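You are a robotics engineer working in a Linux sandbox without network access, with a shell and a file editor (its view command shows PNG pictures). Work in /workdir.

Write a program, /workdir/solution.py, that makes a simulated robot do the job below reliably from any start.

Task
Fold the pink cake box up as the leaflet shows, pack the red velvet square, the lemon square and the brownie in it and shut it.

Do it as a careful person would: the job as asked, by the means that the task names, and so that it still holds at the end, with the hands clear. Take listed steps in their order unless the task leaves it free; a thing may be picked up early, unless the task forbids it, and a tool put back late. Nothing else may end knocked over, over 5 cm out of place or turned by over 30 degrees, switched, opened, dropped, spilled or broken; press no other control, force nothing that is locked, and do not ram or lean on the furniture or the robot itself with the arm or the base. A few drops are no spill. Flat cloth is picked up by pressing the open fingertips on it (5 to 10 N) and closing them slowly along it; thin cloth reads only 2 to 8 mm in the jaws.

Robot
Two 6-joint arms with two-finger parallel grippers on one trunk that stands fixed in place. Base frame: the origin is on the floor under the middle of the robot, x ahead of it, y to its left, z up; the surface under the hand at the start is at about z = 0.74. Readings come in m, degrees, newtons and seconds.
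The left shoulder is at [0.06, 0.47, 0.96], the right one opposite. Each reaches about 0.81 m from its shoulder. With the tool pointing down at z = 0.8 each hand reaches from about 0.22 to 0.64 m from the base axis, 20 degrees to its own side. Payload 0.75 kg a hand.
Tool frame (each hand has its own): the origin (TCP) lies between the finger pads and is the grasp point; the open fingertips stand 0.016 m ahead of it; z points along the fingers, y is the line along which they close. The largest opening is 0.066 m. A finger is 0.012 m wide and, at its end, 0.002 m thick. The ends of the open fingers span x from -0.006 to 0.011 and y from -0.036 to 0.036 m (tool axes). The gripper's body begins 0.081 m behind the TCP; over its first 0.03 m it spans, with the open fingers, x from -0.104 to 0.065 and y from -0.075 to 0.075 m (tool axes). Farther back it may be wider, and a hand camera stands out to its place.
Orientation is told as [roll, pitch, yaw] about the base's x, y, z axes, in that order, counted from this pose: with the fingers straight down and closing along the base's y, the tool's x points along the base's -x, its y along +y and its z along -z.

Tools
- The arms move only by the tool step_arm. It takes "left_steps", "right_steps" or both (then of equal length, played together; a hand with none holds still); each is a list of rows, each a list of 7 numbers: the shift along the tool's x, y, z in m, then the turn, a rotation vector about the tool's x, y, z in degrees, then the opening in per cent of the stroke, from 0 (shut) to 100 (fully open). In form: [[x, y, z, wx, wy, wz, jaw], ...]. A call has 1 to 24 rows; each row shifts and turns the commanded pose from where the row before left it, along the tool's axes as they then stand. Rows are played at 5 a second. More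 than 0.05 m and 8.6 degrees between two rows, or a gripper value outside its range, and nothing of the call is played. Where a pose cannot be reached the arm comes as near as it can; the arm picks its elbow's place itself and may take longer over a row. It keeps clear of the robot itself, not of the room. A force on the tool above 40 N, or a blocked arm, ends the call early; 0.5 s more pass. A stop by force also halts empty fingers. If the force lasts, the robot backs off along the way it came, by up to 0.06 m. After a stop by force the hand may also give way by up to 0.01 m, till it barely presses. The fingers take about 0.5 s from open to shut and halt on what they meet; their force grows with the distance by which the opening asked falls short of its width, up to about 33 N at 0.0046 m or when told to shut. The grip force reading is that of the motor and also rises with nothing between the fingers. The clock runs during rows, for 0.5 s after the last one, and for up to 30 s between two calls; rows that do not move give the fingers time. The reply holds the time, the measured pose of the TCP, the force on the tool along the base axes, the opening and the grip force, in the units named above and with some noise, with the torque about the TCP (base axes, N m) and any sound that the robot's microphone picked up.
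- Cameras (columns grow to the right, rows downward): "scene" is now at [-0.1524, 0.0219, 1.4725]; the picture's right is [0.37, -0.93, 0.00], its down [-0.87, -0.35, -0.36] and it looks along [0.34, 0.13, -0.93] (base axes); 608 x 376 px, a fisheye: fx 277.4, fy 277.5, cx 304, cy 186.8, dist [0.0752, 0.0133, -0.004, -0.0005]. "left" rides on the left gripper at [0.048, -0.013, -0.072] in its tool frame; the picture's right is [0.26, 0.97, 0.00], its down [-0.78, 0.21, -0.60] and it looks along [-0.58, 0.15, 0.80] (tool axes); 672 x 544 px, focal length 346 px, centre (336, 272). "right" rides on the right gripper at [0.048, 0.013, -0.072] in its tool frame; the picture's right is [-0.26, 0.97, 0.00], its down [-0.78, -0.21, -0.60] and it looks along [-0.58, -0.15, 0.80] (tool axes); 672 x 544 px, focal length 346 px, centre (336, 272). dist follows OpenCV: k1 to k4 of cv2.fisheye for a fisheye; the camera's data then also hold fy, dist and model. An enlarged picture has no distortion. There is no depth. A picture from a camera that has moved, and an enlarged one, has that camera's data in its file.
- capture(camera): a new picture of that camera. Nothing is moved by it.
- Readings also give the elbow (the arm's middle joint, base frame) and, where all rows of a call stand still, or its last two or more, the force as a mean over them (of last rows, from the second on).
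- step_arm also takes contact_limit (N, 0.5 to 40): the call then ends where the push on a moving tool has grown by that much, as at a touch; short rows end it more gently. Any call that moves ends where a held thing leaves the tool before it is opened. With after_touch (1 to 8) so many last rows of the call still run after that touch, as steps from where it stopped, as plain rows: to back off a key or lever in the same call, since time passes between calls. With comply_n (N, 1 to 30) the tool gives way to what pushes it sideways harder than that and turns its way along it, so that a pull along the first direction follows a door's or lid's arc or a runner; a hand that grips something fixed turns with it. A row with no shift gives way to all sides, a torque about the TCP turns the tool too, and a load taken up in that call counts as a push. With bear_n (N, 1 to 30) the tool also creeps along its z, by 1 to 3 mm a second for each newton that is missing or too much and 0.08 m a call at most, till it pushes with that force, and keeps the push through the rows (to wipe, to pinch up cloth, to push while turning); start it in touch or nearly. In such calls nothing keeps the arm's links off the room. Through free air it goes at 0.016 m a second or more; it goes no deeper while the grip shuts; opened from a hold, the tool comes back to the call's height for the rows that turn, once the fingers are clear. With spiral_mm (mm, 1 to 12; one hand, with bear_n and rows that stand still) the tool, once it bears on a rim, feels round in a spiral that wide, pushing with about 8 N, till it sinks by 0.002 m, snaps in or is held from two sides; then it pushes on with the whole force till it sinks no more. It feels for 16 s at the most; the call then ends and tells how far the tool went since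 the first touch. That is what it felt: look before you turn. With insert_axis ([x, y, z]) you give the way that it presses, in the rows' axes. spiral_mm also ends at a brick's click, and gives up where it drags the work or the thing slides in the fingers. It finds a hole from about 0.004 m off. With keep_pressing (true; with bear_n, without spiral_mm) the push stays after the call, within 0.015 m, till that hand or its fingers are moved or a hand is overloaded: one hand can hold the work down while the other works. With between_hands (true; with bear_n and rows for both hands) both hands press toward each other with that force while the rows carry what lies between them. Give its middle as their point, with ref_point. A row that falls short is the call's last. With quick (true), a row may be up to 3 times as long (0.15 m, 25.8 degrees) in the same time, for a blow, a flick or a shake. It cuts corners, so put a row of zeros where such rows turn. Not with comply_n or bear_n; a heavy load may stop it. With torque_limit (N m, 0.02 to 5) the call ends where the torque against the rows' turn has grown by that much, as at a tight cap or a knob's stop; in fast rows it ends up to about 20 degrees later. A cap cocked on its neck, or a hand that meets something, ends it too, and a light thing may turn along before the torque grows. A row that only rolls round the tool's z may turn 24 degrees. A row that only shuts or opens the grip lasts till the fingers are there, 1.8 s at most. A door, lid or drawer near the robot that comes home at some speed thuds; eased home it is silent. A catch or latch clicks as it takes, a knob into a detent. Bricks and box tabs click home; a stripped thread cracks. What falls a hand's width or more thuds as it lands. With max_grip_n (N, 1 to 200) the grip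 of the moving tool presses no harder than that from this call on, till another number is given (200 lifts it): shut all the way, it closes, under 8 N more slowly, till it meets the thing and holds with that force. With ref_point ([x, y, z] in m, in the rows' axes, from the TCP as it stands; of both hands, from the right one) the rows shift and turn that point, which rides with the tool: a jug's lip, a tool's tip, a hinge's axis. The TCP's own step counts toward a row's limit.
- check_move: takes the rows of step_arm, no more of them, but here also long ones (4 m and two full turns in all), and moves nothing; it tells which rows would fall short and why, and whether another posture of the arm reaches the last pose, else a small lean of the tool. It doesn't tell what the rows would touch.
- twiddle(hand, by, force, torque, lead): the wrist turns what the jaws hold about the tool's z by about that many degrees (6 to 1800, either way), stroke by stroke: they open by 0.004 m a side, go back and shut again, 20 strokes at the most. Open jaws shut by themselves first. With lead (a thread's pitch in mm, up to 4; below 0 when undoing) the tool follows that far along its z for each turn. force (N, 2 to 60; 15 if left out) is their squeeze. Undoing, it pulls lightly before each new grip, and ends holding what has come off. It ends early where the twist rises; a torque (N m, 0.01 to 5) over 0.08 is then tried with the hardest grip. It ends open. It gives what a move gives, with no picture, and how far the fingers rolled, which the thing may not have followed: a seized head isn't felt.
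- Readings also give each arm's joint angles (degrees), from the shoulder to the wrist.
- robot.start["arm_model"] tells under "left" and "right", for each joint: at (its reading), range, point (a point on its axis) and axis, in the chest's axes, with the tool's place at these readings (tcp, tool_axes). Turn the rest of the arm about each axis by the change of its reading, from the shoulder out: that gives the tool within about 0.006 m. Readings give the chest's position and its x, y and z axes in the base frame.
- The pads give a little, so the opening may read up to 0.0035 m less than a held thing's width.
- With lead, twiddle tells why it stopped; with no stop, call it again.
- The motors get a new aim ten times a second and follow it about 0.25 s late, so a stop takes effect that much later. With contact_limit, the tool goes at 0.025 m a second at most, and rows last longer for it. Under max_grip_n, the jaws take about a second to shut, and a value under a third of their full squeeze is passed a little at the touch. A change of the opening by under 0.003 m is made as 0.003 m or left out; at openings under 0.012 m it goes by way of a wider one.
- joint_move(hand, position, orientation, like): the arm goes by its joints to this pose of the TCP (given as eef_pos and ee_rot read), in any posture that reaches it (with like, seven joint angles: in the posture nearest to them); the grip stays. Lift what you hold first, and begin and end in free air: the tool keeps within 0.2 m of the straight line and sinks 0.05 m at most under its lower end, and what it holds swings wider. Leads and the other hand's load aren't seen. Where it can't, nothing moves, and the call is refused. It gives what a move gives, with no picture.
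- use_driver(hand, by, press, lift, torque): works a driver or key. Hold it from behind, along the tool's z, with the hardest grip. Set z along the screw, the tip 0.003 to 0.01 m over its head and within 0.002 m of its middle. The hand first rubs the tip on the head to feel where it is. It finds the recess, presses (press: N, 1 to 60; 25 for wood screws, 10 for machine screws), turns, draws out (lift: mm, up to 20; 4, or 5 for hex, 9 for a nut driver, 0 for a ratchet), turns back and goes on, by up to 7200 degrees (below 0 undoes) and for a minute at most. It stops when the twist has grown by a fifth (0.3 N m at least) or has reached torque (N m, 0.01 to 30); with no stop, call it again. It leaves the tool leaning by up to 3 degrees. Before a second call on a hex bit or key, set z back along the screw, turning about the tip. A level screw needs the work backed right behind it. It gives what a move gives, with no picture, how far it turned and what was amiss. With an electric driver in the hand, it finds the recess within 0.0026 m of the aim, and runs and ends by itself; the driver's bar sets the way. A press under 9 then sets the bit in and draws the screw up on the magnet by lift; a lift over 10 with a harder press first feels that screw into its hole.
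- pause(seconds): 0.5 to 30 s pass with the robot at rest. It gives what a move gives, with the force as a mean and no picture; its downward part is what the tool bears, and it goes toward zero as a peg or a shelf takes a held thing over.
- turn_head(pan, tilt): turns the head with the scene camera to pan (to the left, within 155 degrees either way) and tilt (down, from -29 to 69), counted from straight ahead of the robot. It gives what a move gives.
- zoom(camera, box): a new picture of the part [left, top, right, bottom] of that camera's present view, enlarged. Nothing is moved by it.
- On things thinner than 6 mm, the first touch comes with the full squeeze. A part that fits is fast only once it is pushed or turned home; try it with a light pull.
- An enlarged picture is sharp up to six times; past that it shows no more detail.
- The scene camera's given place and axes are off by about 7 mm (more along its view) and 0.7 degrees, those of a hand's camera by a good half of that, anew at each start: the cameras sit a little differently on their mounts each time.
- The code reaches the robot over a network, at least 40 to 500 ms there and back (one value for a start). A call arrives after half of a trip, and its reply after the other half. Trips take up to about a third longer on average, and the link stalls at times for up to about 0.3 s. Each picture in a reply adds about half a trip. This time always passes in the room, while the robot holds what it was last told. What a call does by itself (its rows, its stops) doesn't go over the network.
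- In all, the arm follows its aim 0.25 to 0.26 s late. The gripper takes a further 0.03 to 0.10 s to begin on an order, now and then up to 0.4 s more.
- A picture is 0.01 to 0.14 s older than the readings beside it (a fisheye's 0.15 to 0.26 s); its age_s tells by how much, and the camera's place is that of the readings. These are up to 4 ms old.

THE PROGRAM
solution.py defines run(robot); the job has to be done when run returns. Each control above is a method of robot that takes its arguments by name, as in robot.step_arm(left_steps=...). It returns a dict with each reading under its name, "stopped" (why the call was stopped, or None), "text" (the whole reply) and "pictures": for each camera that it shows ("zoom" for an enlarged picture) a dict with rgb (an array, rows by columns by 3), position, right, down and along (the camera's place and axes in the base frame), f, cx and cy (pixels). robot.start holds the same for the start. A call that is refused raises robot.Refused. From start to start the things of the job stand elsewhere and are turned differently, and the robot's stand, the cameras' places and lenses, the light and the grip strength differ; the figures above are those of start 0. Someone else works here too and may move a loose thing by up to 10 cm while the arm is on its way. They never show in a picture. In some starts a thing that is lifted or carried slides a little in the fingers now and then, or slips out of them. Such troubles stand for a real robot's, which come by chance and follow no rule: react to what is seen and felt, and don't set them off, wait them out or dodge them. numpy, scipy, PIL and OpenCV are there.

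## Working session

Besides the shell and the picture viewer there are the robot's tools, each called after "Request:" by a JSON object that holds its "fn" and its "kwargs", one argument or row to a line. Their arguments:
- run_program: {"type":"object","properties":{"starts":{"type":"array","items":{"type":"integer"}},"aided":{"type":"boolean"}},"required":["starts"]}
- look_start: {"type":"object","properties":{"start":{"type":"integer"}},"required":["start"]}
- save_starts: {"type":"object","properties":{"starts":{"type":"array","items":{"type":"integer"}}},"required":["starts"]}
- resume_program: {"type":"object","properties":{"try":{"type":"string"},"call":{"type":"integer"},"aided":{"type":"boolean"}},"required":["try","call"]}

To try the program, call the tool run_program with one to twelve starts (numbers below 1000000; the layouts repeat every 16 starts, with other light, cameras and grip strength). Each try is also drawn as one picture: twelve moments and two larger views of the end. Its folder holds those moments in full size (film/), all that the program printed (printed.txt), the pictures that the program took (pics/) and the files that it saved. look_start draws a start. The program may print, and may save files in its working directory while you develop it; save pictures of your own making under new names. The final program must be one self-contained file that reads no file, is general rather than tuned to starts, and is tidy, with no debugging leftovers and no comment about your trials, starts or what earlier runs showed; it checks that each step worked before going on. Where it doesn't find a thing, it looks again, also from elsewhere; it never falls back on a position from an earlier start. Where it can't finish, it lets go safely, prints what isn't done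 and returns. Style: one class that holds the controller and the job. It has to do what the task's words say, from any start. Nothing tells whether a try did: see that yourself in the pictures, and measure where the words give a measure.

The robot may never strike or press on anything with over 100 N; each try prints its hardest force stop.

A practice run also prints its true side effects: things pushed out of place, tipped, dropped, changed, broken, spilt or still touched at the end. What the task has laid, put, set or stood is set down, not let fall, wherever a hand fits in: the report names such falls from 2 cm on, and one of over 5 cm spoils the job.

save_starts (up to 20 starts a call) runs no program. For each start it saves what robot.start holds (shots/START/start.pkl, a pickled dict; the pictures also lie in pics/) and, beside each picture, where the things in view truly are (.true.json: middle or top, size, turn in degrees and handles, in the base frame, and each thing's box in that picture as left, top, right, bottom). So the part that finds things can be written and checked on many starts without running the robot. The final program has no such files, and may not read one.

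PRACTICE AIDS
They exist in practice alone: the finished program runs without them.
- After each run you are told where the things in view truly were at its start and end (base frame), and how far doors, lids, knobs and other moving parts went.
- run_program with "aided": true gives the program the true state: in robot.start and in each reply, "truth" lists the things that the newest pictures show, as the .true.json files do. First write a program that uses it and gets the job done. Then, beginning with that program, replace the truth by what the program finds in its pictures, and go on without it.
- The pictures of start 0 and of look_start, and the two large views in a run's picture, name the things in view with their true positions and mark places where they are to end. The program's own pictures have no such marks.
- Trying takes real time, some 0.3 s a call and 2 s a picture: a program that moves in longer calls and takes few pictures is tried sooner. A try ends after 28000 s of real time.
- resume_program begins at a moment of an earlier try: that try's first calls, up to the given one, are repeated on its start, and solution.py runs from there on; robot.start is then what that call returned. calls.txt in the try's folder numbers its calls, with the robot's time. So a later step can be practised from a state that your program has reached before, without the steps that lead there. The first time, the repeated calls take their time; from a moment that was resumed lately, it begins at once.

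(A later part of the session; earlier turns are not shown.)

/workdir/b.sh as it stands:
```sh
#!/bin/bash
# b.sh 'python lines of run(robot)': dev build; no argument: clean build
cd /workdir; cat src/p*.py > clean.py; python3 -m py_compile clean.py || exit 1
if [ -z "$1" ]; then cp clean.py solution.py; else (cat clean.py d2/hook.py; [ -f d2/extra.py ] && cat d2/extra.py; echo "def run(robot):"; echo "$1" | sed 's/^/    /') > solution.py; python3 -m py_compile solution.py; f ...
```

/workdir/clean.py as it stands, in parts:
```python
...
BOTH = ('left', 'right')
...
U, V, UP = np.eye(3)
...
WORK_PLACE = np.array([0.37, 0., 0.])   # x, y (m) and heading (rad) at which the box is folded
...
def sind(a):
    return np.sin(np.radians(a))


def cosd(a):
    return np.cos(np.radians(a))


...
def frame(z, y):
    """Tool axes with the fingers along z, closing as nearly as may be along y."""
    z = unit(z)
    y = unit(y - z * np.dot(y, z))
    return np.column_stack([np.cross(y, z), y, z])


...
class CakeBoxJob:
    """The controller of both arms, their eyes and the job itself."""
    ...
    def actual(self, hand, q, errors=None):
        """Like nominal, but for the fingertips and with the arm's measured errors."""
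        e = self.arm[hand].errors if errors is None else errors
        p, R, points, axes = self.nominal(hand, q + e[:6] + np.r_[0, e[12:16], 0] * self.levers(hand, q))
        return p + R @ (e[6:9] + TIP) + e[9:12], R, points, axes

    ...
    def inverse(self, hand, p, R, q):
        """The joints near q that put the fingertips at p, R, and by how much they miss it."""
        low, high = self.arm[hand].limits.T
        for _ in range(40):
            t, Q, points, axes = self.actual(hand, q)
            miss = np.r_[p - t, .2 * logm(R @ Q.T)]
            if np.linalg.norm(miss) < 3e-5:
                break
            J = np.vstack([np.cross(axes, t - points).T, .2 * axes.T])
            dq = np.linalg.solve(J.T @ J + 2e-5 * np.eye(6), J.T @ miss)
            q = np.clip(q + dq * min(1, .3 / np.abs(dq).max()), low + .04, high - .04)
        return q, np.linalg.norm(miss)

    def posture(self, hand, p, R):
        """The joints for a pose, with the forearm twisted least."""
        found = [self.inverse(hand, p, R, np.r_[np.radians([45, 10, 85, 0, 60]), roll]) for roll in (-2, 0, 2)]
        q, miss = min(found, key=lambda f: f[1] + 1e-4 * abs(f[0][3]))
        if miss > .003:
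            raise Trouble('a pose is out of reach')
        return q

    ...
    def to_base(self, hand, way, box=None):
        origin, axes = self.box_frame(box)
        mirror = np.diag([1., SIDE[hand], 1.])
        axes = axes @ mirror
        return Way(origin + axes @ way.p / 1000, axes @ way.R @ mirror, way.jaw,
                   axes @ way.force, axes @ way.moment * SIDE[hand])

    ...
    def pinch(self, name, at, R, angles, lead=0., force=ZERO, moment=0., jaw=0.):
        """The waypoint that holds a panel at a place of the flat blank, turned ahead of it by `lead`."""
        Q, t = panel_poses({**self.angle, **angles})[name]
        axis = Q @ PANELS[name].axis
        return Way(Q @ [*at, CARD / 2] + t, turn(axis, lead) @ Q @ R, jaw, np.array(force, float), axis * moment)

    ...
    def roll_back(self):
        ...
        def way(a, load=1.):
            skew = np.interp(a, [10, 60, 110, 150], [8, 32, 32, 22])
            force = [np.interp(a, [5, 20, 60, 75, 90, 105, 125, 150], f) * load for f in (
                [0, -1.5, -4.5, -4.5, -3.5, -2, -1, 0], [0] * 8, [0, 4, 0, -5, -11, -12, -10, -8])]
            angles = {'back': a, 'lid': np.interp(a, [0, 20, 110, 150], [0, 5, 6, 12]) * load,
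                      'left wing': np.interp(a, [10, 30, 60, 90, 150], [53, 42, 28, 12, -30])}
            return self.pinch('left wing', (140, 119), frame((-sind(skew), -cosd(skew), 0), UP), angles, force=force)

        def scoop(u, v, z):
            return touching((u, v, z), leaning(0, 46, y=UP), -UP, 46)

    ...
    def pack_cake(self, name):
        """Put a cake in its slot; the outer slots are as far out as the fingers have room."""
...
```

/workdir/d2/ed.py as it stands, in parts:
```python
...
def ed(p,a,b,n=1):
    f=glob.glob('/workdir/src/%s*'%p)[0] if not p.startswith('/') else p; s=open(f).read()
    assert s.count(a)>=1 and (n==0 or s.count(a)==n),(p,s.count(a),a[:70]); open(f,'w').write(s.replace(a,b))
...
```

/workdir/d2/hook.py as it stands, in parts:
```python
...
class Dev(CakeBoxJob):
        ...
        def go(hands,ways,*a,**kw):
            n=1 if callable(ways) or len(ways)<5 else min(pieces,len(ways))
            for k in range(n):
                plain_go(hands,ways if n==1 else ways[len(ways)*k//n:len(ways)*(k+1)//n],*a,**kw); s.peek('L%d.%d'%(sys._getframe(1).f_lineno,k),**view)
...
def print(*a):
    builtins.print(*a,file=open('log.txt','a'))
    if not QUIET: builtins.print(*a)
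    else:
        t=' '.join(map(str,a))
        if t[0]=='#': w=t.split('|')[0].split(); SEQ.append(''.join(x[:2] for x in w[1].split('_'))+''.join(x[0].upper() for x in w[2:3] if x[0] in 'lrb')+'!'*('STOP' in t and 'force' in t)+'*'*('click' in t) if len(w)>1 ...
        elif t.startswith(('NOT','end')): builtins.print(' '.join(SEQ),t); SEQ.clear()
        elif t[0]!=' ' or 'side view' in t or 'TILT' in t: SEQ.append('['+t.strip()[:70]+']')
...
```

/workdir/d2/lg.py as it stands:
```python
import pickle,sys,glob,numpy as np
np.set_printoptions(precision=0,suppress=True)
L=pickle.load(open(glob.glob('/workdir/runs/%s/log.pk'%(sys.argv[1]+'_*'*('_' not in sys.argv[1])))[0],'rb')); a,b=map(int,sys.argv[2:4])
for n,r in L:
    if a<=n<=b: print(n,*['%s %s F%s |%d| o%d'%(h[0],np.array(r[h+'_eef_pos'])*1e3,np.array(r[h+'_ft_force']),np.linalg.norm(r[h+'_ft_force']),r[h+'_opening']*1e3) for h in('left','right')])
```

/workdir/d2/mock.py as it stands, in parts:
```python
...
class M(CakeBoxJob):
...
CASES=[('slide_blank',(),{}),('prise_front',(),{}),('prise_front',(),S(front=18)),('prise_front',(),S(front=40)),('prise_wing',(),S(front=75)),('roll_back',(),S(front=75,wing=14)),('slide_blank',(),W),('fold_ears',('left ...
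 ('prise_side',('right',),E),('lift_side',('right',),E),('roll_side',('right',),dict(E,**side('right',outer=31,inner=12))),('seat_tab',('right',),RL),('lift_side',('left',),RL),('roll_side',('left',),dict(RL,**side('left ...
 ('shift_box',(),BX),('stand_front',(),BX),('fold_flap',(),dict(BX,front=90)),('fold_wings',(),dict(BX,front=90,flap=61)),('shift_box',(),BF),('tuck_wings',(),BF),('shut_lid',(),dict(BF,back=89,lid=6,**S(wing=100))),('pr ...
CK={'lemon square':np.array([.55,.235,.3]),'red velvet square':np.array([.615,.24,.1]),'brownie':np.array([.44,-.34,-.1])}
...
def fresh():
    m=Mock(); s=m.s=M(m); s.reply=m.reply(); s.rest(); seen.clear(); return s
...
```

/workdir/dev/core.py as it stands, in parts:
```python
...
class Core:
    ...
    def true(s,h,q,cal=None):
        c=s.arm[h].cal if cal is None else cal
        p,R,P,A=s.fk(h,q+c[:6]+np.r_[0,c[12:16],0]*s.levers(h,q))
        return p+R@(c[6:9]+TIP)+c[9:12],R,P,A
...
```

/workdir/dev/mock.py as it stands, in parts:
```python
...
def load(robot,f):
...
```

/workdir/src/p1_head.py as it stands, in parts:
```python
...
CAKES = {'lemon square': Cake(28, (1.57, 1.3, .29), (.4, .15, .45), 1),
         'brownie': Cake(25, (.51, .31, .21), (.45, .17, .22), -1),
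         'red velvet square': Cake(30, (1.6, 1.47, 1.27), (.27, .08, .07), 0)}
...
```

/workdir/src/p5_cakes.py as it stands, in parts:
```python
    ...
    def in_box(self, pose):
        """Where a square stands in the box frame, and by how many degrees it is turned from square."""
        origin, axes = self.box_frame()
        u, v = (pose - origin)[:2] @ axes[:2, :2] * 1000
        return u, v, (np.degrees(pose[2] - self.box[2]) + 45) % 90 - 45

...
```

```bash
cd /workdir && cat d2/mock.py; cat d2/rt.py; cat d2/ed.py; cat zs.sh
```

```text
"""dry run of the fold primitives with perfect tracking: python3 d2/mock.py [dx dy dheading] [names]"""
import cv2,sys,os,pickle,numpy as np,itertools,traceback
from scipy.spatial import cKDTree
os.chdir('/tmp'); exec(compile(''.join(open('/workdir/src/'+f).read() for f in sorted(os.listdir('/workdir/src')) if f.startswith('p')),'/workdir/clean.py','exec'))
def boxpts(x,y,z,d=10):
    A=[np.linspace(a,b,int((b-a)/d)+2) for a,b in(x,y,z)]; P=np.array(list(itertools.product(*A))); return P[((P==P.min(0))|(P==P.max(0))).any(1)]
BODY=np.vstack([boxpts((-38,22),(-75,75),(-123,-97)),boxpts((22,66),(-24,24),(-115,-92)),boxpts((-122,-70),(-22,22),(-162,-113)),boxpts((-70,20),(-25,25),(-162,-123)),boxpts((-32,32),(-32,32),(-250,-162),15)])
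def cloud(s,h,q,jaw):
    F=[(x,g*(jaw/2+y),-d) for d in range(0,97,8) for g in(1,-1) for x in(-4.9-.35*min(d,70),0,4.9+.25*min(d,70)) for y in(.09*min(d,60),2.2+.42*min(d,55))]
    p,R,P,A=s.actual(h,q); return p+np.vstack([BODY,F])@R.T/1000
class Mock:
    class Refused(Exception): pass
    def __init__(m): m.start=pickle.load(open('/workdir/shots/7/start.pkl','rb')); m.n=0; m.rows=0
    def reply(m,**kw):
        m.n+=1; m.rows+=len(kw.get('left_steps',kw.get('right_steps',[]))); r=dict(m.start); r['stopped']=None
        for h in BOTH:
            q=m.s.arm[h].q; p,R=m.s.nominal(h,q)[:2]; r[h+'_eef_pos']=p; r[h+'_ee_rot']=to_rpy(R); r[h+'_joint angles']=np.degrees(np.insert(q,2,0)); r[h+'_opening']=(m.s.arm[h].jaw or getattr(m,'held',0))/1000
        return r
    def __getattr__(m,k): return m.reply
seen={}; LOW=[]
class M(CakeBoxJob):
    def play(s,paths,hold=0,**kw):
        fr=[f for f in traceback.extract_stack() if f.filename.endswith('clean.py')]; where=fr[0].name+':%d'%fr[0].lineno+(' '+fr[-1].name if fr[-1].name!='go' else ''); o,Rb=s.box_frame(); last={h:s.arm[h].q for h in BOTH}
        for k in range(max(map(len,paths.values()))):
            st={h:paths[h][min(k,len(paths[h])-1)][:2] if h in paths else (s.arm[h].q,s.arm[h].jaw) for h in BOTH}; C={h:cloud(s,h,*st[h]) for h in BOTH}; n=len(BODY)
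            D={'hands':(cKDTree(C['left']).query(C['right'],distance_upper_bound=.03)[0].min(),.015)}
            for h in paths:
                X=C[h]; q=st[h][0]; D['table']=min(D.get('table',(1,)),(X[:n,2].min()-.74,.012)); D[h+' platform']=(np.maximum(X[:,0]-.185,X[:,2]-.843).min(),.006)
                D[h+' j4']=(abs(np.degrees(q[4]))/1e3,.012); L=s.arm[h].limits; g=np.degrees(np.minimum(q-L[:,0],L[:,1]-q)); D[h+' limit%d'%g.argmin()]=(g.min()/1e3,.006)
                D[h+' jump']=(-np.degrees(np.abs(q-last[h]).max())/1e3,-.02); last[h]=q; LOW.append(X[X[:,2]<.785])
                for nm,(Q,t) in panel_poses(s.angle).items():
                    if Q[2,2]<.97:
                        Y=((X[:None if 'fly' in where else n]-o)@Rb*1000-t)@Q; near=Y[(np.abs(Y[:,2]-1.4)<6)&(panel_at(Y)==list(PANELS).index(nm))]
                        if len(near): D[h+' '+nm]=(np.abs(near[:,2]-1.4).min()/1e3,.006)
            for k2,(d,lim) in D.items():
                if d<lim: seen[where,k2]=min(seen.get((where,k2),1),d)
        super().play(paths,hold,**kw)
def S(**k): return {(g+' ' if n not in('front','back','lid','flap') else '')+n.replace('_',' '):v for n,v in k.items() for g in BOTH}
def side(h,**k): return {h+' '+n.replace('_',' '):v for n,v in k.items()}
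W=S(front=66,back=76); E=dict(W,**S(front_ear=75,back_ear=50)); UPS=dict(outer=90,top=88,inner=92,front_ear=90,back_ear=90); RL=dict(E,**side('right',**UPS)); BX=dict(S(front=65,back=70,**UPS)); BF=dict(BX,front=90,flap=61,**S(wing=54))
CASES=[('slide_blank',(),{}),('prise_front',(),{}),('prise_front',(),S(front=18)),('prise_front',(),S(front=40)),('prise_wing',(),S(front=75)),('roll_back',(),S(front=75,wing=14)),('slide_blank',(),W),('fold_ears',('left',),W),('fold_ears',('right',),W),
 ('prise_side',('right',),E),('lift_side',('right',),E),('roll_side',('right',),dict(E,**side('right',outer=31,inner=12))),('seat_tab',('right',),RL),('lift_side',('left',),RL),('roll_side',('left',),dict(RL,**side('left',outer=31,inner=12))),
 ('shift_box',(),BX),('stand_front',(),BX),('fold_flap',(),dict(BX,front=90)),('fold_wings',(),dict(BX,front=90,flap=61)),('shift_box',(),BF),('tuck_wings',(),BF),('shut_lid',(),dict(BF,back=89,lid=6,**S(wing=100))),('press_lid',(),dict(BF,back=90,lid=85,flap=90,**S(wing=95)))]
CK={'lemon square':np.array([.55,.235,.3]),'red velvet square':np.array([.615,.24,.1]),'brownie':np.array([.44,-.34,-.1])}
CASES+=[('pack_cake',(n,),BF) for n in CK]+[('spread_cakes',(),BF),('park_cake',('brownie',),{})]
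M.hand_view=lambda s,h:SimpleNamespace(rgb=np.zeros((9,9,3))); M.hand_camera=lambda s,v:None; M.free_spot=lambda s,h,n:np.array([.55,SIDE[h]*.3,SIDE[h]*.1]); fit_cake=lambda c,cam,rgb,pose,floor:pose
def fresh():
    m=Mock(); s=m.s=M(m); s.reply=m.reply(); s.rest(); seen.clear(); return s
def report(name):
    out={}
    for (w,k),d in seen.items(): out.setdefault(w,[]).append('%s %.0f'%(k.replace('left','L').replace('right','R'),d*1e3))
    for w,v in out.items(): print('  ',w,', '.join(v))
    seen.clear()
if __name__=='__main__':
    nums=[float(a) for a in sys.argv[1:] if not a[0].isalpha()] or [0,0,0]; names=[a for a in sys.argv[1:] if a[0].isalpha()]; tot=0
    for name,args,ang in CASES:
        if names and name not in names: continue
        s=fresh(); s.box=WORK_PLACE+np.array(nums)*[.001,.001,np.pi/180]; s.robot.held=46*(name in('prise_wing','prise_side','pack_cake','park_cake')); s.cakes=dict(CK); s.angle.update(ang); s.locked={h for h in BOTH if s.angle[h+' outer']>80}
        try: getattr(s,name)(*args); s.angle.update(s.expected); s.rest()
        except Trouble as e: print('TROUBLE',name,e,[f.lineno for f in traceback.extract_tb(e.__traceback__)][1:3])
        report(name); tot+=s.robot.rows
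    print('rows',tot); pickle.dump(np.vstack(LOW),open('/tmp/low.pk','wb'))
"""re-run the tracker on saved views: rt.py [-s] RUN/N ..."""
import sys,pickle,glob
sys.path.insert(0,'/workdir/d2')
G={}; exec(open('/workdir/clean.py').read()+open('/workdir/d2/hook.py').read(),G); globals().update(G)
def load(name):
    run_,n=name.split('/'); D=pickle.load(open(glob.glob('/workdir/runs/%s/v%03d.pk'%(run_+'_*'*('_' not in run_),int(n)))[0],'rb'))
    s=CakeBoxJob.__new__(CakeBoxJob); vars(s).update(unplain(D['before'])); s.packed={}
    s.head_view=lambda *a:SimpleNamespace(rgb=D['pic']['rgb'],given=pinhole(D['pic']))
    return s,s.box_view(),D
def overlay(s,view,x):
    im=view.rgb.copy(); o,R=s.box_frame(x[:3]); cam=s.head_camera(view); P=panel_poses(dict(zip(HINGES,x[3:])))
    for n,p in PANELS.items():
        X=np.c_[p.shape,np.full(len(p.shape),CARD)]@P[n][0].T+P[n][1]; cv2.polylines(im,[np.int32(project(cam,o+X@R.T/1000)*8)],True,(0,0,255),1,cv2.LINE_AA,3)
    return im
if __name__=='__main__':
    ims=[]
    for name in [a for a in sys.argv[1:] if a[0]!='-']:
        s,view,D=load(name); t=time.time(); x,m=s.track(view); T=parts(D['truth']); TA=true_angles(T); A=dict(zip(HINGES,x[3:]))
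        print(name,D['tag'],'m%.0f'%(m*1e3),'%.1fs'%(time.time()-t),(x[:3]-true_box(T))*[1e3,1e3,57.3] if 'base' in T else '',*['%s%d(%s)'%(abbr(n),round(A[n]),round(TA[n]) if n in TA else '?') for n in HINGES if abs(A[n]-TA.get(n,0))>4])
        ims.append(overlay(s,view,x))
        if '-r' in sys.argv:
            n=len(view.pink); dr=np.hstack([s.draw_box(c,x[:3],A,(n,n)) for c in [s.head_camera(view)]]); ims[-1]=np.uint8(np.clip(np.dstack([view.pink,dr,1-view.weight]),0,1)*255)
    if '-s' in sys.argv: cv2.imwrite('/tmp/rt.png',np.hstack([cv2.resize(i,(640,640)) for i in ims[:3]])[...,::-1])
    if '-r' in sys.argv: cv2.imwrite('/tmp/rt.png',cv2.resize(np.vstack(ims),None,fx=1.3,fy=1.3)[...,::-1])
"""ed(file_prefix, old, new): exact single replacement in src"""
import glob
def ed(p,a,b,n=1):
    f=glob.glob('/workdir/src/%s*'%p)[0] if not p.startswith('/') else p; s=open(f).read()
    assert s.count(a)>=1 and (n==0 or s.count(a)==n),(p,s.count(a),a[:70]); open(f,'w').write(s.replace(a,b))
def redef(p,name,new):
    """replace a whole method or function"""
    import re
    f=glob.glob('/workdir/src/%s*'%p)[0]; s=open(f).read(); m=re.search(r'^( *)def %s\(.*?(?=^\1(def |class |# ---|@)|^[A-Z]|\Z)'%name,s,re.S|re.M); ind=m.group(1)
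    open(f,'w').write(s[:m.start()]+(new.strip('\n')+('\n\n' if ind else '\n\n\n') if new.strip() else '')+s[m.end():])
#!/bin/bash
# zs.sh run first count [cols scale]: montage of zoom pictures of a run
cd /workdir; f=($(ls runs/$1_*/pics/*_zoom.png)); python3 mont.py /tmp/m.png ${4:-3} ${5:-0.7} ${f[@]:$2:$3}; echo ${#f[@]}
```

```bash
cd /workdir && sed -n 366,392p runs/092_start12/calls.txt | cut -c1-260; python3 d2/lg.py 092_start12 370 388; ls runs/092_start12/film; cat runs/092_start12/printed.txt | tail -30 | cut -c1-250
```

```text
366 832.7 s step_arm
367 836.5 s step_arm
368 841.2 s step_arm
369 841.5 s zoom
370 847.3 s step_arm
371 850.9 s step_arm
372 852.1 s step_arm
373 853.3 s step_arm
374 855.3 s step_arm
375 858.5 s step_arm
376 864.2 s step_arm
377 868.0 s step_arm
378 871.8 s step_arm
379 875.6 s step_arm
380 876.6 s joint_move
381 877.6 s joint_move
382 880.3 s step_arm
383 882.7 s step_arm
384 884.9 s step_arm
385 886.5 s step_arm
386 888.8 s step_arm
387 893.4 s step_arm
388 893.7 s zoom
389 897.9 s zoom
370 l [323. 372. 921.] F[ 7. -2. -3.] |8| o66 r [ 342. -233.  847.] F[1. 0. 5.] |4| o26
371 l [322. 372. 921.] F[ 7. -1. -3.] |7| o66 r [364. -55. 777.] F[ -9. -13.   5.] |16| o26
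372 l [322. 372. 921.] F[ 6. -2. -3.] |6| o66 r [364. -53. 775.] F[0. 5. 3.] |5| o26
373 l [322. 372. 921.] F[ 6. -1. -3.] |6| o66 r [364. -55. 774.] F[3. 4. 3.] |6| o26
374 l [322. 372. 921.] F[ 5. -1. -3.] |6| o66 r [362. -57. 759.] F[ -3. -11.  21.] |23| o26
375 l [379. 224. 835.] F[-0.  2.  4.] |4| o14 r [362. -57. 759.] F[-2. -9. 22.] |23| o26
376 l [373. 115. 848.] F[-7.  8.  4.] |11| o0 r [362. -57. 759.] F[-3. -8. 23.] |24| o26
377 l [373. 101. 786.] F[-7.  9.  6.] |12| o53 r [362. -57. 759.] F[-1. -6. 23.] |23| o26
378 l [373. 100. 787.] F[-4.  6.  6.] |9| o53 r [ 342. -229.  847.] F[ 8. 10. -4.] |13| o26
379 l [372. 100. 778.] F[ 1. -3.  0.] |3| o35 r [ 341. -231.  846.] F[-1. -2. -2.] |3| o26
382 l [376. 102. 777.] F[-1.  4.  6.] |7| o22 r [ 341. -231.  846.] F[1. 2. 0.] |1| o26
383 l [374. 110. 768.] F[  6. -13.  -2.] |14| o8 r [ 341. -231.  846.] F[2. 1. 0.] |2| o26
384 l [371. 111. 762.] F[ 2.  3. 19.] |19| o9 r [ 341. -231.  846.] F[2. 1. 0.] |1| o26
385 l [374. 113. 764.] F[-0.  1. -0.] |1| o22 r [ 341. -231.  846.] F[2. 0. 0.] |1| o26
386 l [374. 109. 834.] F[ 1.  0. -8.] |8| o22 r [ 340. -231.  846.] F[ 1.  1. -0.] |1| o26
387 l [326. 370. 920.] F[11. -4. -3.] |12| o20 r [ 331. -378.  916.] F[12.  4. -3.] |12| o26
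00_0s.png
01_31s.png
02_66s.png
03_106s.png
04_157s.png
05_220s.png
06_275s.png
07_383s.png
08_536s.png
09_661s.png
10_777s.png
11_898s.png
b pacaL pacaB pacaR slbl slbl prfr sqfr slbl prwi slbl prwi slbl roba slbl foeaL foeaR prsiR lisiR rosiR* prsiL lisiL lisiL rosiL rosiL NOT DONE: the box does not look as it should 
 end #389 sim 893s real 821s cpu 36s
```

View /workdir/runs/092_start12/film.png

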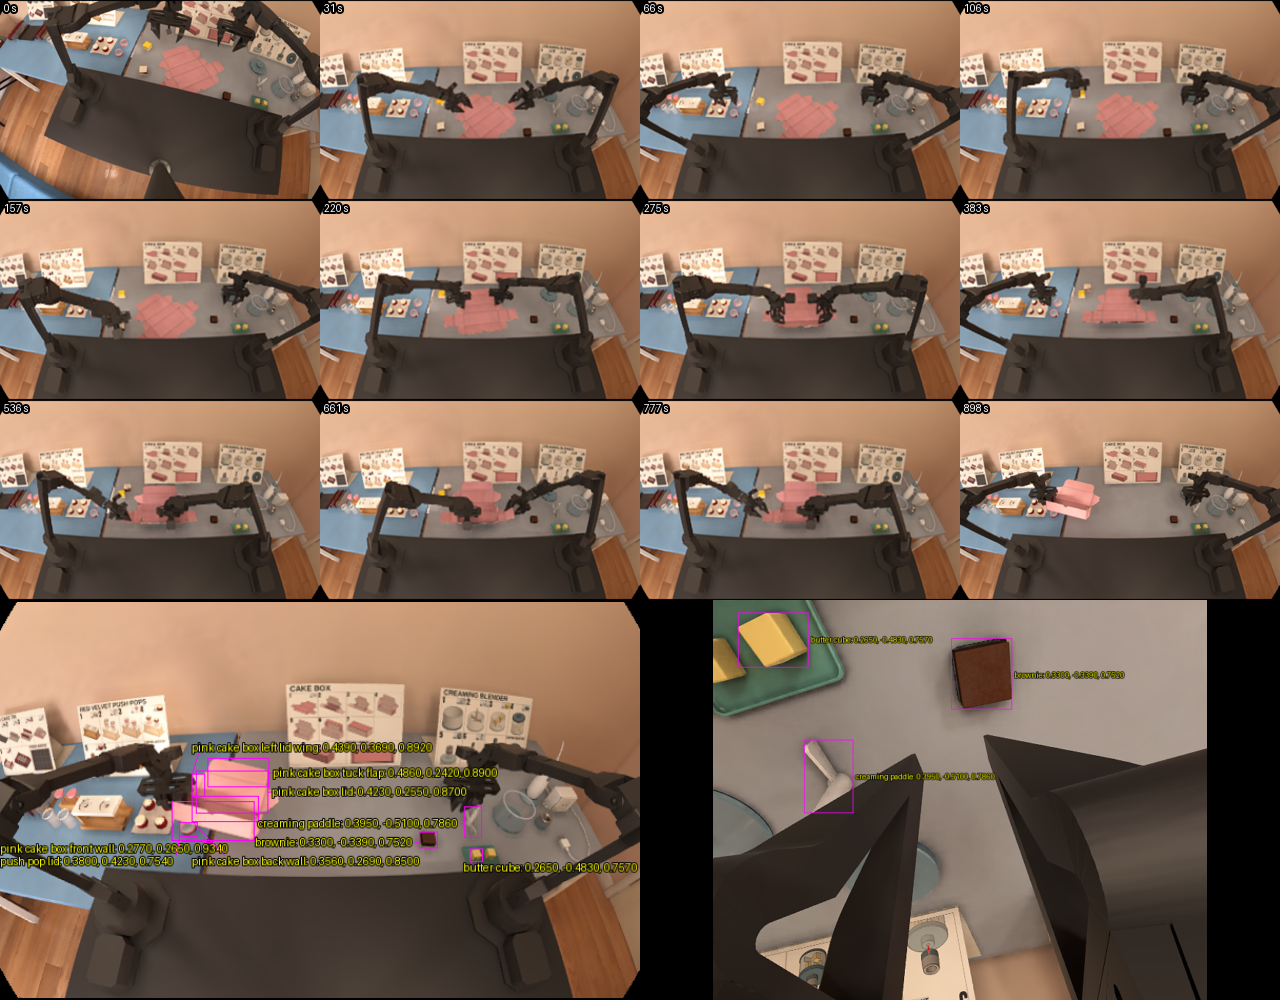

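```bash
cd /workdir && cat > d2/reach.py <<'EOF'
"""reach margins of a primitive with the calibrated arm errors of earlier runs: reach.py name [arg]"""
import sys,glob,pickle
sys.argv=[sys.argv[0]]+sys.argv[1:]
src=open('/workdir/d2/mock.py').read().replace("if __name__=='__main__':","if False:")
exec(src)
def errs():
    out={}
    for d in sorted(glob.glob('/workdir/runs/09*_start*')+glob.glob('/workdir/runs/1*_start*')):
        f=sorted(glob.glob(d+'/s*.pkl'))
        if f:
            S=pickle.load(open(f[0],'rb')); out[d.split('/')[-1]]={h:S['arm'][h].errors for h in BOTH}
    return out
if __name__=='__main__':
    E=errs(); names=[a for a in sys.argv[1:] if a[0].isalpha()]
    offs=[(0,0,0),(12,0,0),(-12,0,0),(0,12,0),(0,-12,0),(0,0,4),(0,0,-4),(9,9,4),(9,9,-4),(-9,-9,4),(-9,9,-4),(9,-9,4),(9,-9,-4)]
    M.play=CakeBoxJob.play
    for name,args,ang in CASES:
        if names and name not in names: continue
        bad={}
        for run_,e in list(E.items())[-int(os.environ.get('N',8)):]:
            for off in offs:
                s=fresh(); 
                for h in BOTH: s.arm[h].errors=e[h]
                s.box=WORK_PLACE+np.array(off)*[.001,.001,np.pi/180]; s.robot.held=46*(name in('prise_wing','prise_side','pack_cake','park_cake')); s.cakes=dict(CK); s.angle.update(ang); s.locked={h for h in BOTH if s.angle[h+' outer']>80}
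                try: getattr(s,name)(*args)
                except Trouble as ex:
                    bad.setdefault(tuple(f.lineno for f in traceback.extract_tb(ex.__traceback__))[1:2]+(str(ex),),[]).append((run_[-7:].replace('start',''),off))
        print(name,args,{k:(len(v),v[:4]) for k,v in bad.items()})
EOF
./b.sh; time python3 d2/reach.py roll_back; grep -n "def roll_back" clean.py
```

```text
roll_back () {(1069, 'a path is out of reach'): (29, [('_3', (0, 0, 0)), ('_3', (12, 0, 0)), ('_3', (0, 12, 0)), ('_3', (0, 0, 4))])}
1049:    def roll_back(self):
real	0m38.742s
user	0m37.394s
sys	0m0.220s
```

```bash
cd /workdir && sed -n 1049,1072p clean.py; cat > /tmp/t.py <<'EOF'
exec(open('/workdir/d2/reach.py').read().replace("if __name__=='__main__':\n    E","if False:\n    E"))
E=errs()
for run_,e in E.items():
    print(run_,np.degrees(e['right'][:6]).round(1),(e['right'][6:12]*1e3).round(1),np.degrees(e['right'][12:]).round(1))
s=fresh()
s.angle.update(S(front=75,wing=14))
def way(a,sk):
    skew = np.interp(a, [10, 60, 110, 150], sk)
    angles = {'back': a, 'lid': np.interp(a, [0, 20, 110, 150], [0, 5, 6, 12]),
              'left wing': np.interp(a, [10, 30, 60, 90, 150], [53, 42, 28, 12, -30])}
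    return s.pinch('left wing', (140, 119), frame((-sind(skew), -cosd(skew), 0), UP), angles)
for run_ in ('092_start3','092_start9','092_start8','092_start5'):
  s.arm['right'].errors=E[run_]['right']
  w=s.to_base('right',way(10,[8,32,32,22])); q=s.posture('right',w.p,w.R); print(run_)
  for a in (10,15,20,25,30,40,50,60,70,80,90):
    w=s.to_base('right',way(a,[8,32,32,22])); q,m=s.inverse('right',w.p,w.R,q); P=s.actual('right',q)[2]
    print(a,np.degrees(q).round(0),'miss %.1f'%(m*1e3),'wrist dist %.3f'%np.linalg.norm(P[4]-P[1]))
print(np.degrees(s.arm['right'].limits))
EOF
python3 /tmp/t.py
```

```text
    def roll_back(self):
        """Take the lid by its right wing and swing it, and the back wall with it, far over the floor."""
        top = 148
        self.expect({'back': 78, 'right wing': 10, 'front': self.angle['front']})

        def way(a, load=1.):
            skew = np.interp(a, [10, 60, 110, 150], [8, 32, 32, 22])
            force = [np.interp(a, [5, 20, 60, 75, 90, 105, 125, 150], f) * load for f in (
                [0, -1.5, -4.5, -4.5, -3.5, -2, -1, 0], [0] * 8, [0, 4, 0, -5, -11, -12, -10, -8])]
            angles = {'back': a, 'lid': np.interp(a, [0, 20, 110, 150], [0, 5, 6, 12]) * load,
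                      'left wing': np.interp(a, [10, 30, 60, 90, 150], [53, 42, 28, 12, -30])}
            return self.pinch('left wing', (140, 119), frame((-sind(skew), -cosd(skew), 0), UP), angles, force=force)

        def scoop(u, v, z):
            return touching((u, v, z), leaning(0, 46, y=UP), -UP, 46)

        unpin = self.pin_floor('left', -2, -10, -20)
        self.fly('right', scoop(150, 156, 5), 70)
        self.settle('right', .8)
        self.go('right', [scoop(150, 149, 3.5), scoop(150, 138, 3.5), scoop(148, 130, 10), scoop(144, 124, 20), scoop(142, 116, 20)], step=3)
        self.go('right', [way(10, 0)], step=3, hold=5, max_grip_n=20)
        self.go('right', [way(a) for a in (15, *range(20, 91, 10))], step=8, ang=4, hold=1)
        unpin()
        self.go('right', [way(a) for a in np.linspace(98, top, 8)], step=8, ang=4, hold=1)
090_start2 [ 0.7  0.3  0.  -0.4 -2.9  0.2] [ 0.5  0.1  2.  -0.   3.   1.1] [ 0.3 -0.2  0.4 -0.3]
091_start0 [-0.2  0.2 -0.2  0.8 -0.4  1. ] [ 0.5 -0.1  1.1 -0.   0.8  0.2] [ 0.4 -0.8  1.7 -0.4]
091_start13 [-0.6 -0.1  0.2  2.4  0.3  1.1] [ 0.4 -0.1  0.5  0.   0.4  0.6] [-0.1  0.2 -0.3  0.4]
091_start3 [ 2.1  0.4 -0.3 -4.7 -2.1 -5. ] [ 0.4  0.   1.5 -0.1  2.3  1.1] [ 0.3 -1.2  0.8 -0.2]
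091_start8 [ 0.4  0.2 -0.6  1.6  0.2 -4.3] [ 0.5 -0.3  1.4 -0.1  0.3 -0.5] [-0.1  0.7 -0.2  0.2]
092_start10 [ 0.2  0.3  0.4 -1.5 -1.8 -1.2] [0.7 0.6 2.5 0.  2.3 1.5] [ 0.8 -0.5  3.7 -0.3]
092_start12 [-1.5 -0.2 -0.1  4.9  0.1 -0.7] [ 0.3 -0.5  2.1  0.1 -0.5 -0.5] [-0.4  1.5 -1.   3.1]
092_start3 [ 2.1  0.4 -0.3 -4.6 -2.1 -5. ] [ 0.6 -0.   1.6 -0.1  2.3  1.1] [ 0.4 -1.5 -0.3 -0.7]
092_start4 [ 1.5  0.4 -0.3 -1.6 -1.4  0.9] [ 0.5 -0.1  1.3 -0.1  2.1  0.8] [-0.   1.1 -1.5 -0.3]
092_start5 [ 0.9  0.3  0.1 -1.9 -1.5 -0.9] [ 0.5  0.3  1.8 -0.   1.6  0.6] [ 0.6  0.4  0.1 -0.4]
092_start6 [ 1.3  0.5 -0.7 -2.1 -0.5 -3.4] [ 0.6 -0.2  2.  -0.1  2.6  0.5] [ 0.2 -0.3  0.7 -1.3]
092_start8 [ 0.5  0.2 -0.6  1.6  0.2 -4.2] [ 0.7 -0.3  1.1 -0.1  0.2 -0.5] [-0.2  1.1 -0.6  1.2]
092_start9 [-0.5 -0.   0.4  1.6 -0.6 -4.6] [0.5 0.  1.6 0.1 2.2 1.5] [ 0.3 -0.7  2.3 -0.3]
092_start3
10 [ 26.  44.  83.  53.  45. 172.] miss 0.0 wrist dist 0.490
15 [ 25.  42.  88.  60.  42. 162.] miss 0.0 wrist dist 0.476
20 [ 25.  40.  92.  66.  40. 151.] miss 0.0 wrist dist 0.463
25 [ 25.  38.  94.  71.  40. 142.] miss 0.0 wrist dist 0.454
30 [ 25.  37.  96.  75.  40. 133.] miss 0.0 wrist dist 0.446
40 [ 24.  35. 101.  81.  40. 119.] miss 0.0 wrist dist 0.431
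50 [ 25.  32. 104.  84.  40. 106.] miss 0.0 wrist dist 0.417
60 [ 26.  30. 108.  87.  39.  95.] miss 0.0 wrist dist 0.403
70 [ 26.  28. 114. 100.  39.  71.] miss 0.0 wrist dist 0.379
80 [ 27.  27. 119. 110.  41.  50.] miss 0.0 wrist dist 0.358
90 [ 27.  26. 123. 118.  44.  31.] miss 0.0 wrist dist 0.340
092_start9
10 [ 28.  45.  83.  47.  43. 171.] miss 0.0 wrist dist 0.490
15 [ 28.  42.  87.  53.  40. 161.] miss 0.0 wrist dist 0.476
20 [ 28.  40.  91.  60.  38. 150.] miss 0.0 wrist dist 0.463
25 [ 27.  39.  94.  65.  38. 141.] miss 0.0 wrist dist 0.454
30 [ 27.  38.  96.  69.  38. 133.] miss 0.0 wrist dist 0.446
40 [ 27.  35. 100.  75.  39. 119.] miss 0.0 wrist dist 0.431
50 [ 27.  33. 104.  78.  39. 106.] miss 0.0 wrist dist 0.417
60 [ 28.  30. 107.  80.  38.  94.] miss 0.0 wrist dist 0.403
70 [ 29.  28. 113.  93.  38.  71.] miss 0.0 wrist dist 0.379
80 [ 29.  27. 118. 104.  40.  50.] miss 0.0 wrist dist 0.358
90 [ 30.  27. 122. 112.  42.  31.] miss 0.0 wrist dist 0.340
092_start8
10 [ 27.  44.  84.  47.  43. 171.] miss 0.0 wrist dist 0.491
15 [ 27.  42.  88.  53.  40. 161.] miss 0.0 wrist dist 0.477
20 [ 27.  40.  92.  59.  38. 151.] miss 0.0 wrist dist 0.464
25 [ 27.  38.  95.  64.  37. 142.] miss 0.0 wrist dist 0.455
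30 [ 26.  37.  97.  69.  38. 133.] miss 0.0 wrist dist 0.447
40 [ 26.  35. 101.  74.  38. 119.] miss 0.0 wrist dist 0.432
50 [ 27.  32. 105.  78.  38. 106.] miss 0.0 wrist dist 0.418
60 [ 27.  30. 108.  80.  37.  94.] miss 0.0 wrist dist 0.404
70 [ 28.  28. 114.  93.  37.  71.] miss 0.0 wrist dist 0.380
80 [ 29.  27. 119. 104.  39.  50.] miss 0.0 wrist dist 0.359
90 [ 29.  26. 123. 112.  41.  31.] miss 0.0 wrist dist 0.342
092_start5
10 [ 27.  44.  83.  51.  44. 168.] miss 0.0 wrist dist 0.491
15 [ 27.  42.  88.  57.  41. 158.] miss 0.0 wrist dist 0.476
20 [ 26.  40.  92.  63.  39. 147.] miss 0.0 wrist dist 0.463
25 [ 26.  39.  94.  68.  39. 138.] miss 0.0 wrist dist 0.454
30 [ 26.  37.  96.  72.  39. 130.] miss 0.0 wrist dist 0.446
40 [ 26.  35. 100.  78.  40. 115.] miss 0.0 wrist dist 0.431
50 [ 26.  32. 104.  82.  40. 102.] miss 0.0 wrist dist 0.417
60 [ 27.  30. 108.  84.  39.  91.] miss 0.0 wrist dist 0.403
70 [ 27.  28. 114.  97.  39.  68.] miss 0.0 wrist dist 0.379
80 [ 28.  27. 119. 107.  41.  46.] miss 0.0 wrist dist 0.358
90 [ 29.  26. 123. 115.  43.  27.] miss 0.0 wrist dist 0.340
[[-175.  175.]
 [-104.   70.]
 [   2.  178.]
 [-175.  175.]
 [-105.  126.]
 [-175.  175.]]
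```

```bash
cd /workdir && python3 - <<'EOF'
exec(open('d2/ed.py').read())
ed('p2','''        """The joints near q that put the fingertips at p, R, and by how much they miss it."""''','''        """The joints near q that put the fingertips at p, R, and the miss, in which a degree is half a mm."""''')
ed('p2','''        return q, np.linalg.norm(miss)
''','''        return q, np.linalg.norm(np.r_[miss[:3], miss[3:] / 7])
''')
ed('p4','''        self.go('right', [scoop(150, 149, 3.5), scoop(150, 138, 3.5), scoop(148, 130, 10), scoop(144, 124, 20), scoop(142, 116, 20)], step=3)''','''        self.go('right', [scoop(150, 149, 3.5), scoop(150, 138, 3.5), scoop(148, 130, 10), scoop(144, 124, 20),
                          scoop(142, 116, 20)], step=3)''')
EOF
./b.sh; nproc; for n in slide_blank prise_front prise_wing roll_back fold_ears prise_side lift_side roll_side seat_tab shift_box stand_front fold_flap fold_wings tuck_wings shut_lid press_lid pack_cake spread_cakes; do echo $n; done | OMP_NUM_THREADS=1 xargs -P 4 -I{} sh -c 'python3 d2/reach.py {} 2>&1 | cut -c1-400'
```

```text
2
prise_wing () {}
slide_blank () {}
slide_blank () {}
roll_back () {}
prise_side ('right',) {}
prise_front () {}
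prise_front () {}
prise_front () {}
seat_tab ('right',) {}
fold_ears ('left',) {}
fold_ears ('right',) {}
lift_side ('right',) {}
lift_side ('left',) {}
stand_front () {}
shift_box () {}
shift_box () {}
roll_side ('right',) {}
roll_side ('left',) {}
fold_flap () {}
fold_wings () {}
shut_lid () {}
tuck_wings () {}
press_lid () {}
spread_cakes () {}
pack_cake ('lemon square',) {}
pack_cake ('red velvet square',) {(1495, 'a path is out of reach'): (19, [('10', (9, 9, 4)), ('10', (9, -9, 4)), ('12', (0, 0, 4)), ('12', (9, 9, 4))])}
pack_cake ('brownie',) {}
```

```bash
cd /workdir && sed -n 1488,1497p clean.py; cat > /tmp/t.py <<'EOF'
exec(open('/workdir/d2/reach.py').read().replace("if __name__=='__main__':\n    E","if False:\n    E"))
E=errs(); M.play=CakeBoxJob.play
import traceback
rng=np.random.default_rng(0)
keys=list(E)
bad=0
for k in range(150):
    s=fresh(); r=keys[rng.integers(len(keys))]
    for h in BOTH: s.arm[h].errors=E[r][h]
    s.box=WORK_PLACE+rng.uniform(-1,1,3)*[.012,.012,.07]; s.robot.held=46; s.angle.update(BF); s.locked=set(BOTH)
    g=rng.choice([1,-1]); name='lemon square' if g>0 else 'brownie'
    s.cakes=dict(CK); s.cakes['red velvet square']=np.array([.5,.6,0]); pose=s.cakes[name]=np.array([rng.uniform(.3,.64),g*rng.uniform(.2,.44),rng.uniform(-.8,.8)])
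    try: s.pack_cake(name)
    except Trouble as ex:
        print(r,pose.round(3),ex,[f.name for f in traceback.extract_tb(ex.__traceback__)][2:],np.degrees(s.arm['left' if g>0 else 'right'].q).round(0)); bad+=1
print(bad)
EOF
python3 /tmp/t.py; python3 - <<'EOF'
import json,glob
for s in range(16):
    f=glob.glob('/workdir/shots/%d/pics/*scene*.true.json'%s)
    T=json.load(open(f[0])); T=T if isinstance(T,list) else T.get('things',T)
    print(s,[(t['name'][:3],[round(c,3) for c in t['centre'][:2]]) for t in T if t['name'] in('lemon square','brownie','red velvet square')])
EOF
```

```text
    def pack_cake(self, name):
        """Put a cake in its slot; the outer slots are as far out as the fingers have room."""
        hand = self.hand_for(name)
        slot = CAKES[name].slot
        stops = self.way_in(47 * slot if slot else np.mean(self.outer_cakes()))
        pose = self.pick_cake(hand, name)
        beside = self.box_place(-10, self.in_box(pose)[1])
        self.carry_cake(hand, name, [[(pose, 85), ((pose + beside) / 2, 85), (beside, 85), stops[0]], stops[1:]], CARD)
        self.go_over(hand, name, [(stops[2][0], 22)] + stops[1::-1], 52, 6)

092_start9 [ 0.616 -0.216  0.546] the brownie is out of reach ['pick_cake', 'best_grip'] [ 17.  -7. 127.   6.  59.  14.]
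092_start4 [ 0.621 -0.239  0.563] the brownie is out of reach ['pick_cake', 'best_grip'] [ 17.  -7. 127.   6.  59.  14.]
2
0 [('red', [0.295, 0.29]), ('lem', [0.461, 0.26]), ('bro', [0.338, -0.296])]
1 [('red', [0.498, 0.305]), ('lem', [0.528, 0.227]), ('bro', [0.497, -0.285])]
2 [('red', [0.415, 0.312]), ('lem', [0.556, 0.323]), ('bro', [0.433, -0.281])]
3 [('red', [0.345, 0.232]), ('lem', [0.465, 0.226]), ('bro', [0.602, -0.301])]
4 [('red', [0.379, 0.278]), ('lem', [0.47, 0.243]), ('bro', [0.396, -0.29])]
5 [('red', [0.286, 0.252]), ('lem', [0.524, 0.233]), ('bro', [0.48, -0.317])]
6 [('red', [0.399, 0.254]), ('lem', [0.297, 0.242]), ('bro', [0.281, -0.306])]
7 [('red', [0.338, 0.334]), ('lem', [0.418, 0.264]), ('bro', [0.433, -0.307])]
8 [('red', [0.308, 0.24]), ('lem', [0.501, 0.222]), ('bro', [0.337, -0.419])]
9 [('red', [0.431, 0.288]), ('lem', [0.355, 0.249]), ('bro', [0.306, -0.29])]
10 [('red', [0.379, 0.292]), ('lem', [0.563, 0.298]), ('bro', [0.319, -0.297])]
11 [('red', [0.329, 0.267]), ('lem', [0.465, 0.267]), ('bro', [0.424, -0.316])]
12 [('red', [0.284, 0.225]), ('lem', [0.474, 0.258]), ('bro', [0.246, -0.279])]
13 [('red', [0.294, 0.311]), ('lem', [0.469, 0.316]), ('bro', [0.552, -0.286])]
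14 [('red', [0.496, 0.223]), ('lem', [0.522, 0.317]), ('bro', [0.422, -0.312])]
15 [('red', [0.542, 0.236]), ('lem', [0.487, 0.317]), ('bro', [0.299, -0.285])]
```

```bash
cd /workdir && cat > /tmp/t.py <<'EOF'
exec(open('/workdir/d2/reach.py').read().replace("if __name__=='__main__':\n    E","if False:\n    E"))
E=errs(); M.play=CakeBoxJob.play
s=fresh()
for h in BOTH: s.arm[h].errors=E['092_start12'][h]
s.box=WORK_PLACE+np.array([0,0,.07]); s.robot.held=46; s.angle.update(BF); s.locked=set(BOTH); s.cakes=dict(CK)
inv=s.inverse
def inverse(h,p,R,q):
    r=inv(h,p,R,q)
    if r[1]>1e-4: print(p.round(3),np.degrees(r[0]).round(0),round(r[1]*1e3,1),sys._getframe(1).f_code.co_name)
    return r
s.inverse=inverse
s.pack_cake('red velvet square')
EOF
python3 /tmp/t.py 2>&1 | tail -30
```

```text
[0.615 0.24  0.841] [  18.   55.   41.   13.   82. -173.] 36.3 posture
[0.615 0.24  0.841] [ 24.  49.  52.  -5.  71. 173.] 21.0 posture
[0.615 0.24  0.841] [ 26.  68.   5.  -9. 110. -58.] 42.6 posture
[0.615 0.24  0.841] [ 26.  68.   4.  -9. 110. -58.] 43.2 posture
[0.615 0.24  0.841] [ 26.  61.  21.  -8. 101. -57.] 57.4 posture
[0.615 0.24  0.841] [ 20.  68.   9.   7. 111.  30.] 44.8 posture
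[0.615 0.24  0.841] [ 20.  60.  21.   7. 105.  29.] 61.8 posture
[0.615 0.24  0.841] [ 20.  60.  21.   7. 105.  29.] 61.8 posture
[0.615 0.24  0.85 ] [ 24.  48.  51.  -5.  72. 173.] 20.9 posture
[ 0.378 -0.061  0.766] [  62.   68.   28.  -10.   81. -109.] 11.0 line
Traceback (most recent call last):
  File "/tmp/t.py", line 12, in <module>
    s.pack_cake('red velvet square')
    ~~~~~~~~~~~^^^^^^^^^^^^^^^^^^^^^
  File "/workdir/clean.py", line 1495, in pack_cake
    self.carry_cake(hand, name, [[(pose, 85), ((pose + beside) / 2, 85), (beside, 85), stops[0]], stops[1:]], CARD)
    ~~~~~~~~~~~~~~~^^^^^^^^^^^^^^^^^^^^^^^^^^^^^^^^^^^^^^^^^^^^^^^^^^^^^^^^^^^^^^^^^^^^^^^^^^^^^^^^^^^^^^^^^^^^^^^^
  File "/workdir/clean.py", line 1459, in carry_cake
    self.go_over(hand, name, stops)
    ~~~~~~~~~~~~^^^^^^^^^^^^^^^^^^^
  File "/workdir/clean.py", line 1405, in go_over
    self.play({hand: self.line(hand, ways, step, 5)}, hold)
                     ~~~~~~~~~^^^^^^^^^^^^^^^^^^^^^
  File "/workdir/clean.py", line 571, in line
    raise Trouble('a path is out of reach')
Trouble: a path is out of reach
```

```bash
cd /workdir && python3 - <<'EOF'
exec(open('d2/ed.py').read())
ed('p5','''        return 'left' if self.in_box(self.cakes[name])[1] > 0 else 'right\'''','''        return 'left' if self.in_box(self.cakes[name])[1] + 54 * CAKES[name].slot > 0 else 'right\'''')
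EOF
python3 d2/lg.py 092_start12 338 369; ./b.sh "s=begin(robot,'092_start12/337'); s.limit=3; s.watch('lift_side',4,at=(0,170,40),half=44); s.watch('roll_side',5,at=(0,130,40),half=40); play(s,'lock_sides')"
```

```text
338 l [323. 372. 918.] F[ 8. -3. -2.] |8| o66 r [ 340. -229.  847.] F[2. 3. 6.] |6| o26
339 l [323. 372. 918.] F[ 6. -3. -3.] |7| o66 r [360. -51. 778.] F[ -7. -13.   4.] |15| o26
340 l [322. 372. 918.] F[ 6. -2. -3.] |6| o66 r [361. -51. 776.] F[-1. -2.  4.] |4| o26
341 l [322. 372. 918.] F[ 7. -2. -2.] |7| o66 r [362. -51. 775.] F[ 7. 14. -4.] |16| o26
342 l [322. 372. 918.] F[ 6. -2. -3.] |7| o66 r [360. -53. 772.] F[ 9. 14. -5.] |17| o26
343 l [322. 372. 918.] F[ 5. -2. -2.] |5| o66 r [362. -54. 759.] F[-2. -7. 21.] |22| o26
344 l [366. 214. 787.] F[-8.  4.  5.] |10| o66 r [362. -54. 759.] F[-1. -5. 22.] |22| o26
345 l [369. 214. 787.] F[-10.   2.   5.] |11| o66 r [362. -54. 759.] F[-1. -6. 22.] |22| o26
346 l [366. 216. 785.] F[11. -3. -9.] |14| o66 r [362. -54. 759.] F[-1. -5. 21.] |21| o26
347 l [367. 215. 787.] F[-0.  0. -7.] |7| o66 r [362. -54. 759.] F[-0. -5. 22.] |22| o26
348 l [368. 214. 788.] F[-8.  4.  4.] |10| o66 r [362. -54. 759.] F[-0. -4. 22.] |22| o26
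349 l [372. 202. 801.] F[-5. 20. -2.] |20| o66 r [362. -56. 759.] F[-0. -5. 23.] |24| o26
350 l [360.  96. 885.] F[-10.   8.   1.] |13| o66 r [362. -56. 759.] F[-1. -5. 25.] |25| o26
351 l [361.  96. 885.] F[-9.  7.  2.] |11| o66 r [362. -56. 759.] F[-1. -5. 23.] |23| o26
352 l [368. 226. 852.] F[10. -5. -6.] |12| o66 r [362. -56. 759.] F[-0. -5. 24.] |24| o26
353 l [367. 227. 853.] F[ 8. -4. -6.] |10| o66 r [ 338. -230.  843.] F[ 8. 10. -5.] |13| o26
354 l [326. 371. 920.] F[10. -2. -2.] |10| o66 r [ 331. -377.  920.] F[11.  5. -2.] |11| o26
356 l [325. 371. 920.] F[ 8. -3. -3.] |8| o66 r [ 339. -232.  846.] F[2. 2. 6.] |6| o26
357 l [324. 371. 920.] F[ 6. -1. -3.] |7| o66 r [360. -54. 779.] F[ -8. -12.   4.] |15| o26
358 l [324. 371. 920.] F[ 6. -1. -3.] |6| o66 r [362. -54. 775.] F[-0.  1.  5.] |5| o26
359 l [324. 371. 920.] F[ 6. -1. -3.] |6| o66 r [361. -54. 774.] F[2. 3. 5.] |6| o26
360 l [324. 371. 920.] F[ 6. -2. -2.] |6| o66 r [362. -56. 759.] F[ 0. -3. 21.] |21| o25
361 l [371. 212. 787.] F[-8.  4.  6.] |10| o66 r [362. -56. 759.] F[ 1. -3. 22.] |21| o25
362 l [372. 212. 787.] F[-8.  2.  4.] |8| o66 r [362. -56. 759.] F[ 1. -2. 22.] |22| o25
363 l [370. 186. 803.] F[-2.  0. -9.] |9| o66 r [362. -56. 759.] F[-0. -3. 22.] |22| o25
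364 l [364.  97. 884.] F[-10.   8.   2.] |12| o66 r [362. -56. 759.] F[ 2. -2. 22.] |22| o25
365 l [364.  96. 884.] F[-10.   8.   1.] |12| o66 r [362. -56. 759.] F[ 2. -2. 22.] |22| o25
366 l [370. 225. 850.] F[10. -4. -7.] |12| o66 r [362. -56. 759.] F[ 1. -2. 22.] |21| o25
367 l [369. 226. 851.] F[ 6. -3. -6.] |8| o66 r [ 341. -229.  848.] F[ 8. 10. -4.] |13| o26
368 l [324. 372. 921.] F[10. -2. -2.] |10| o66 r [ 333. -377.  922.] F[10.  4. -3.] |11| o26
```

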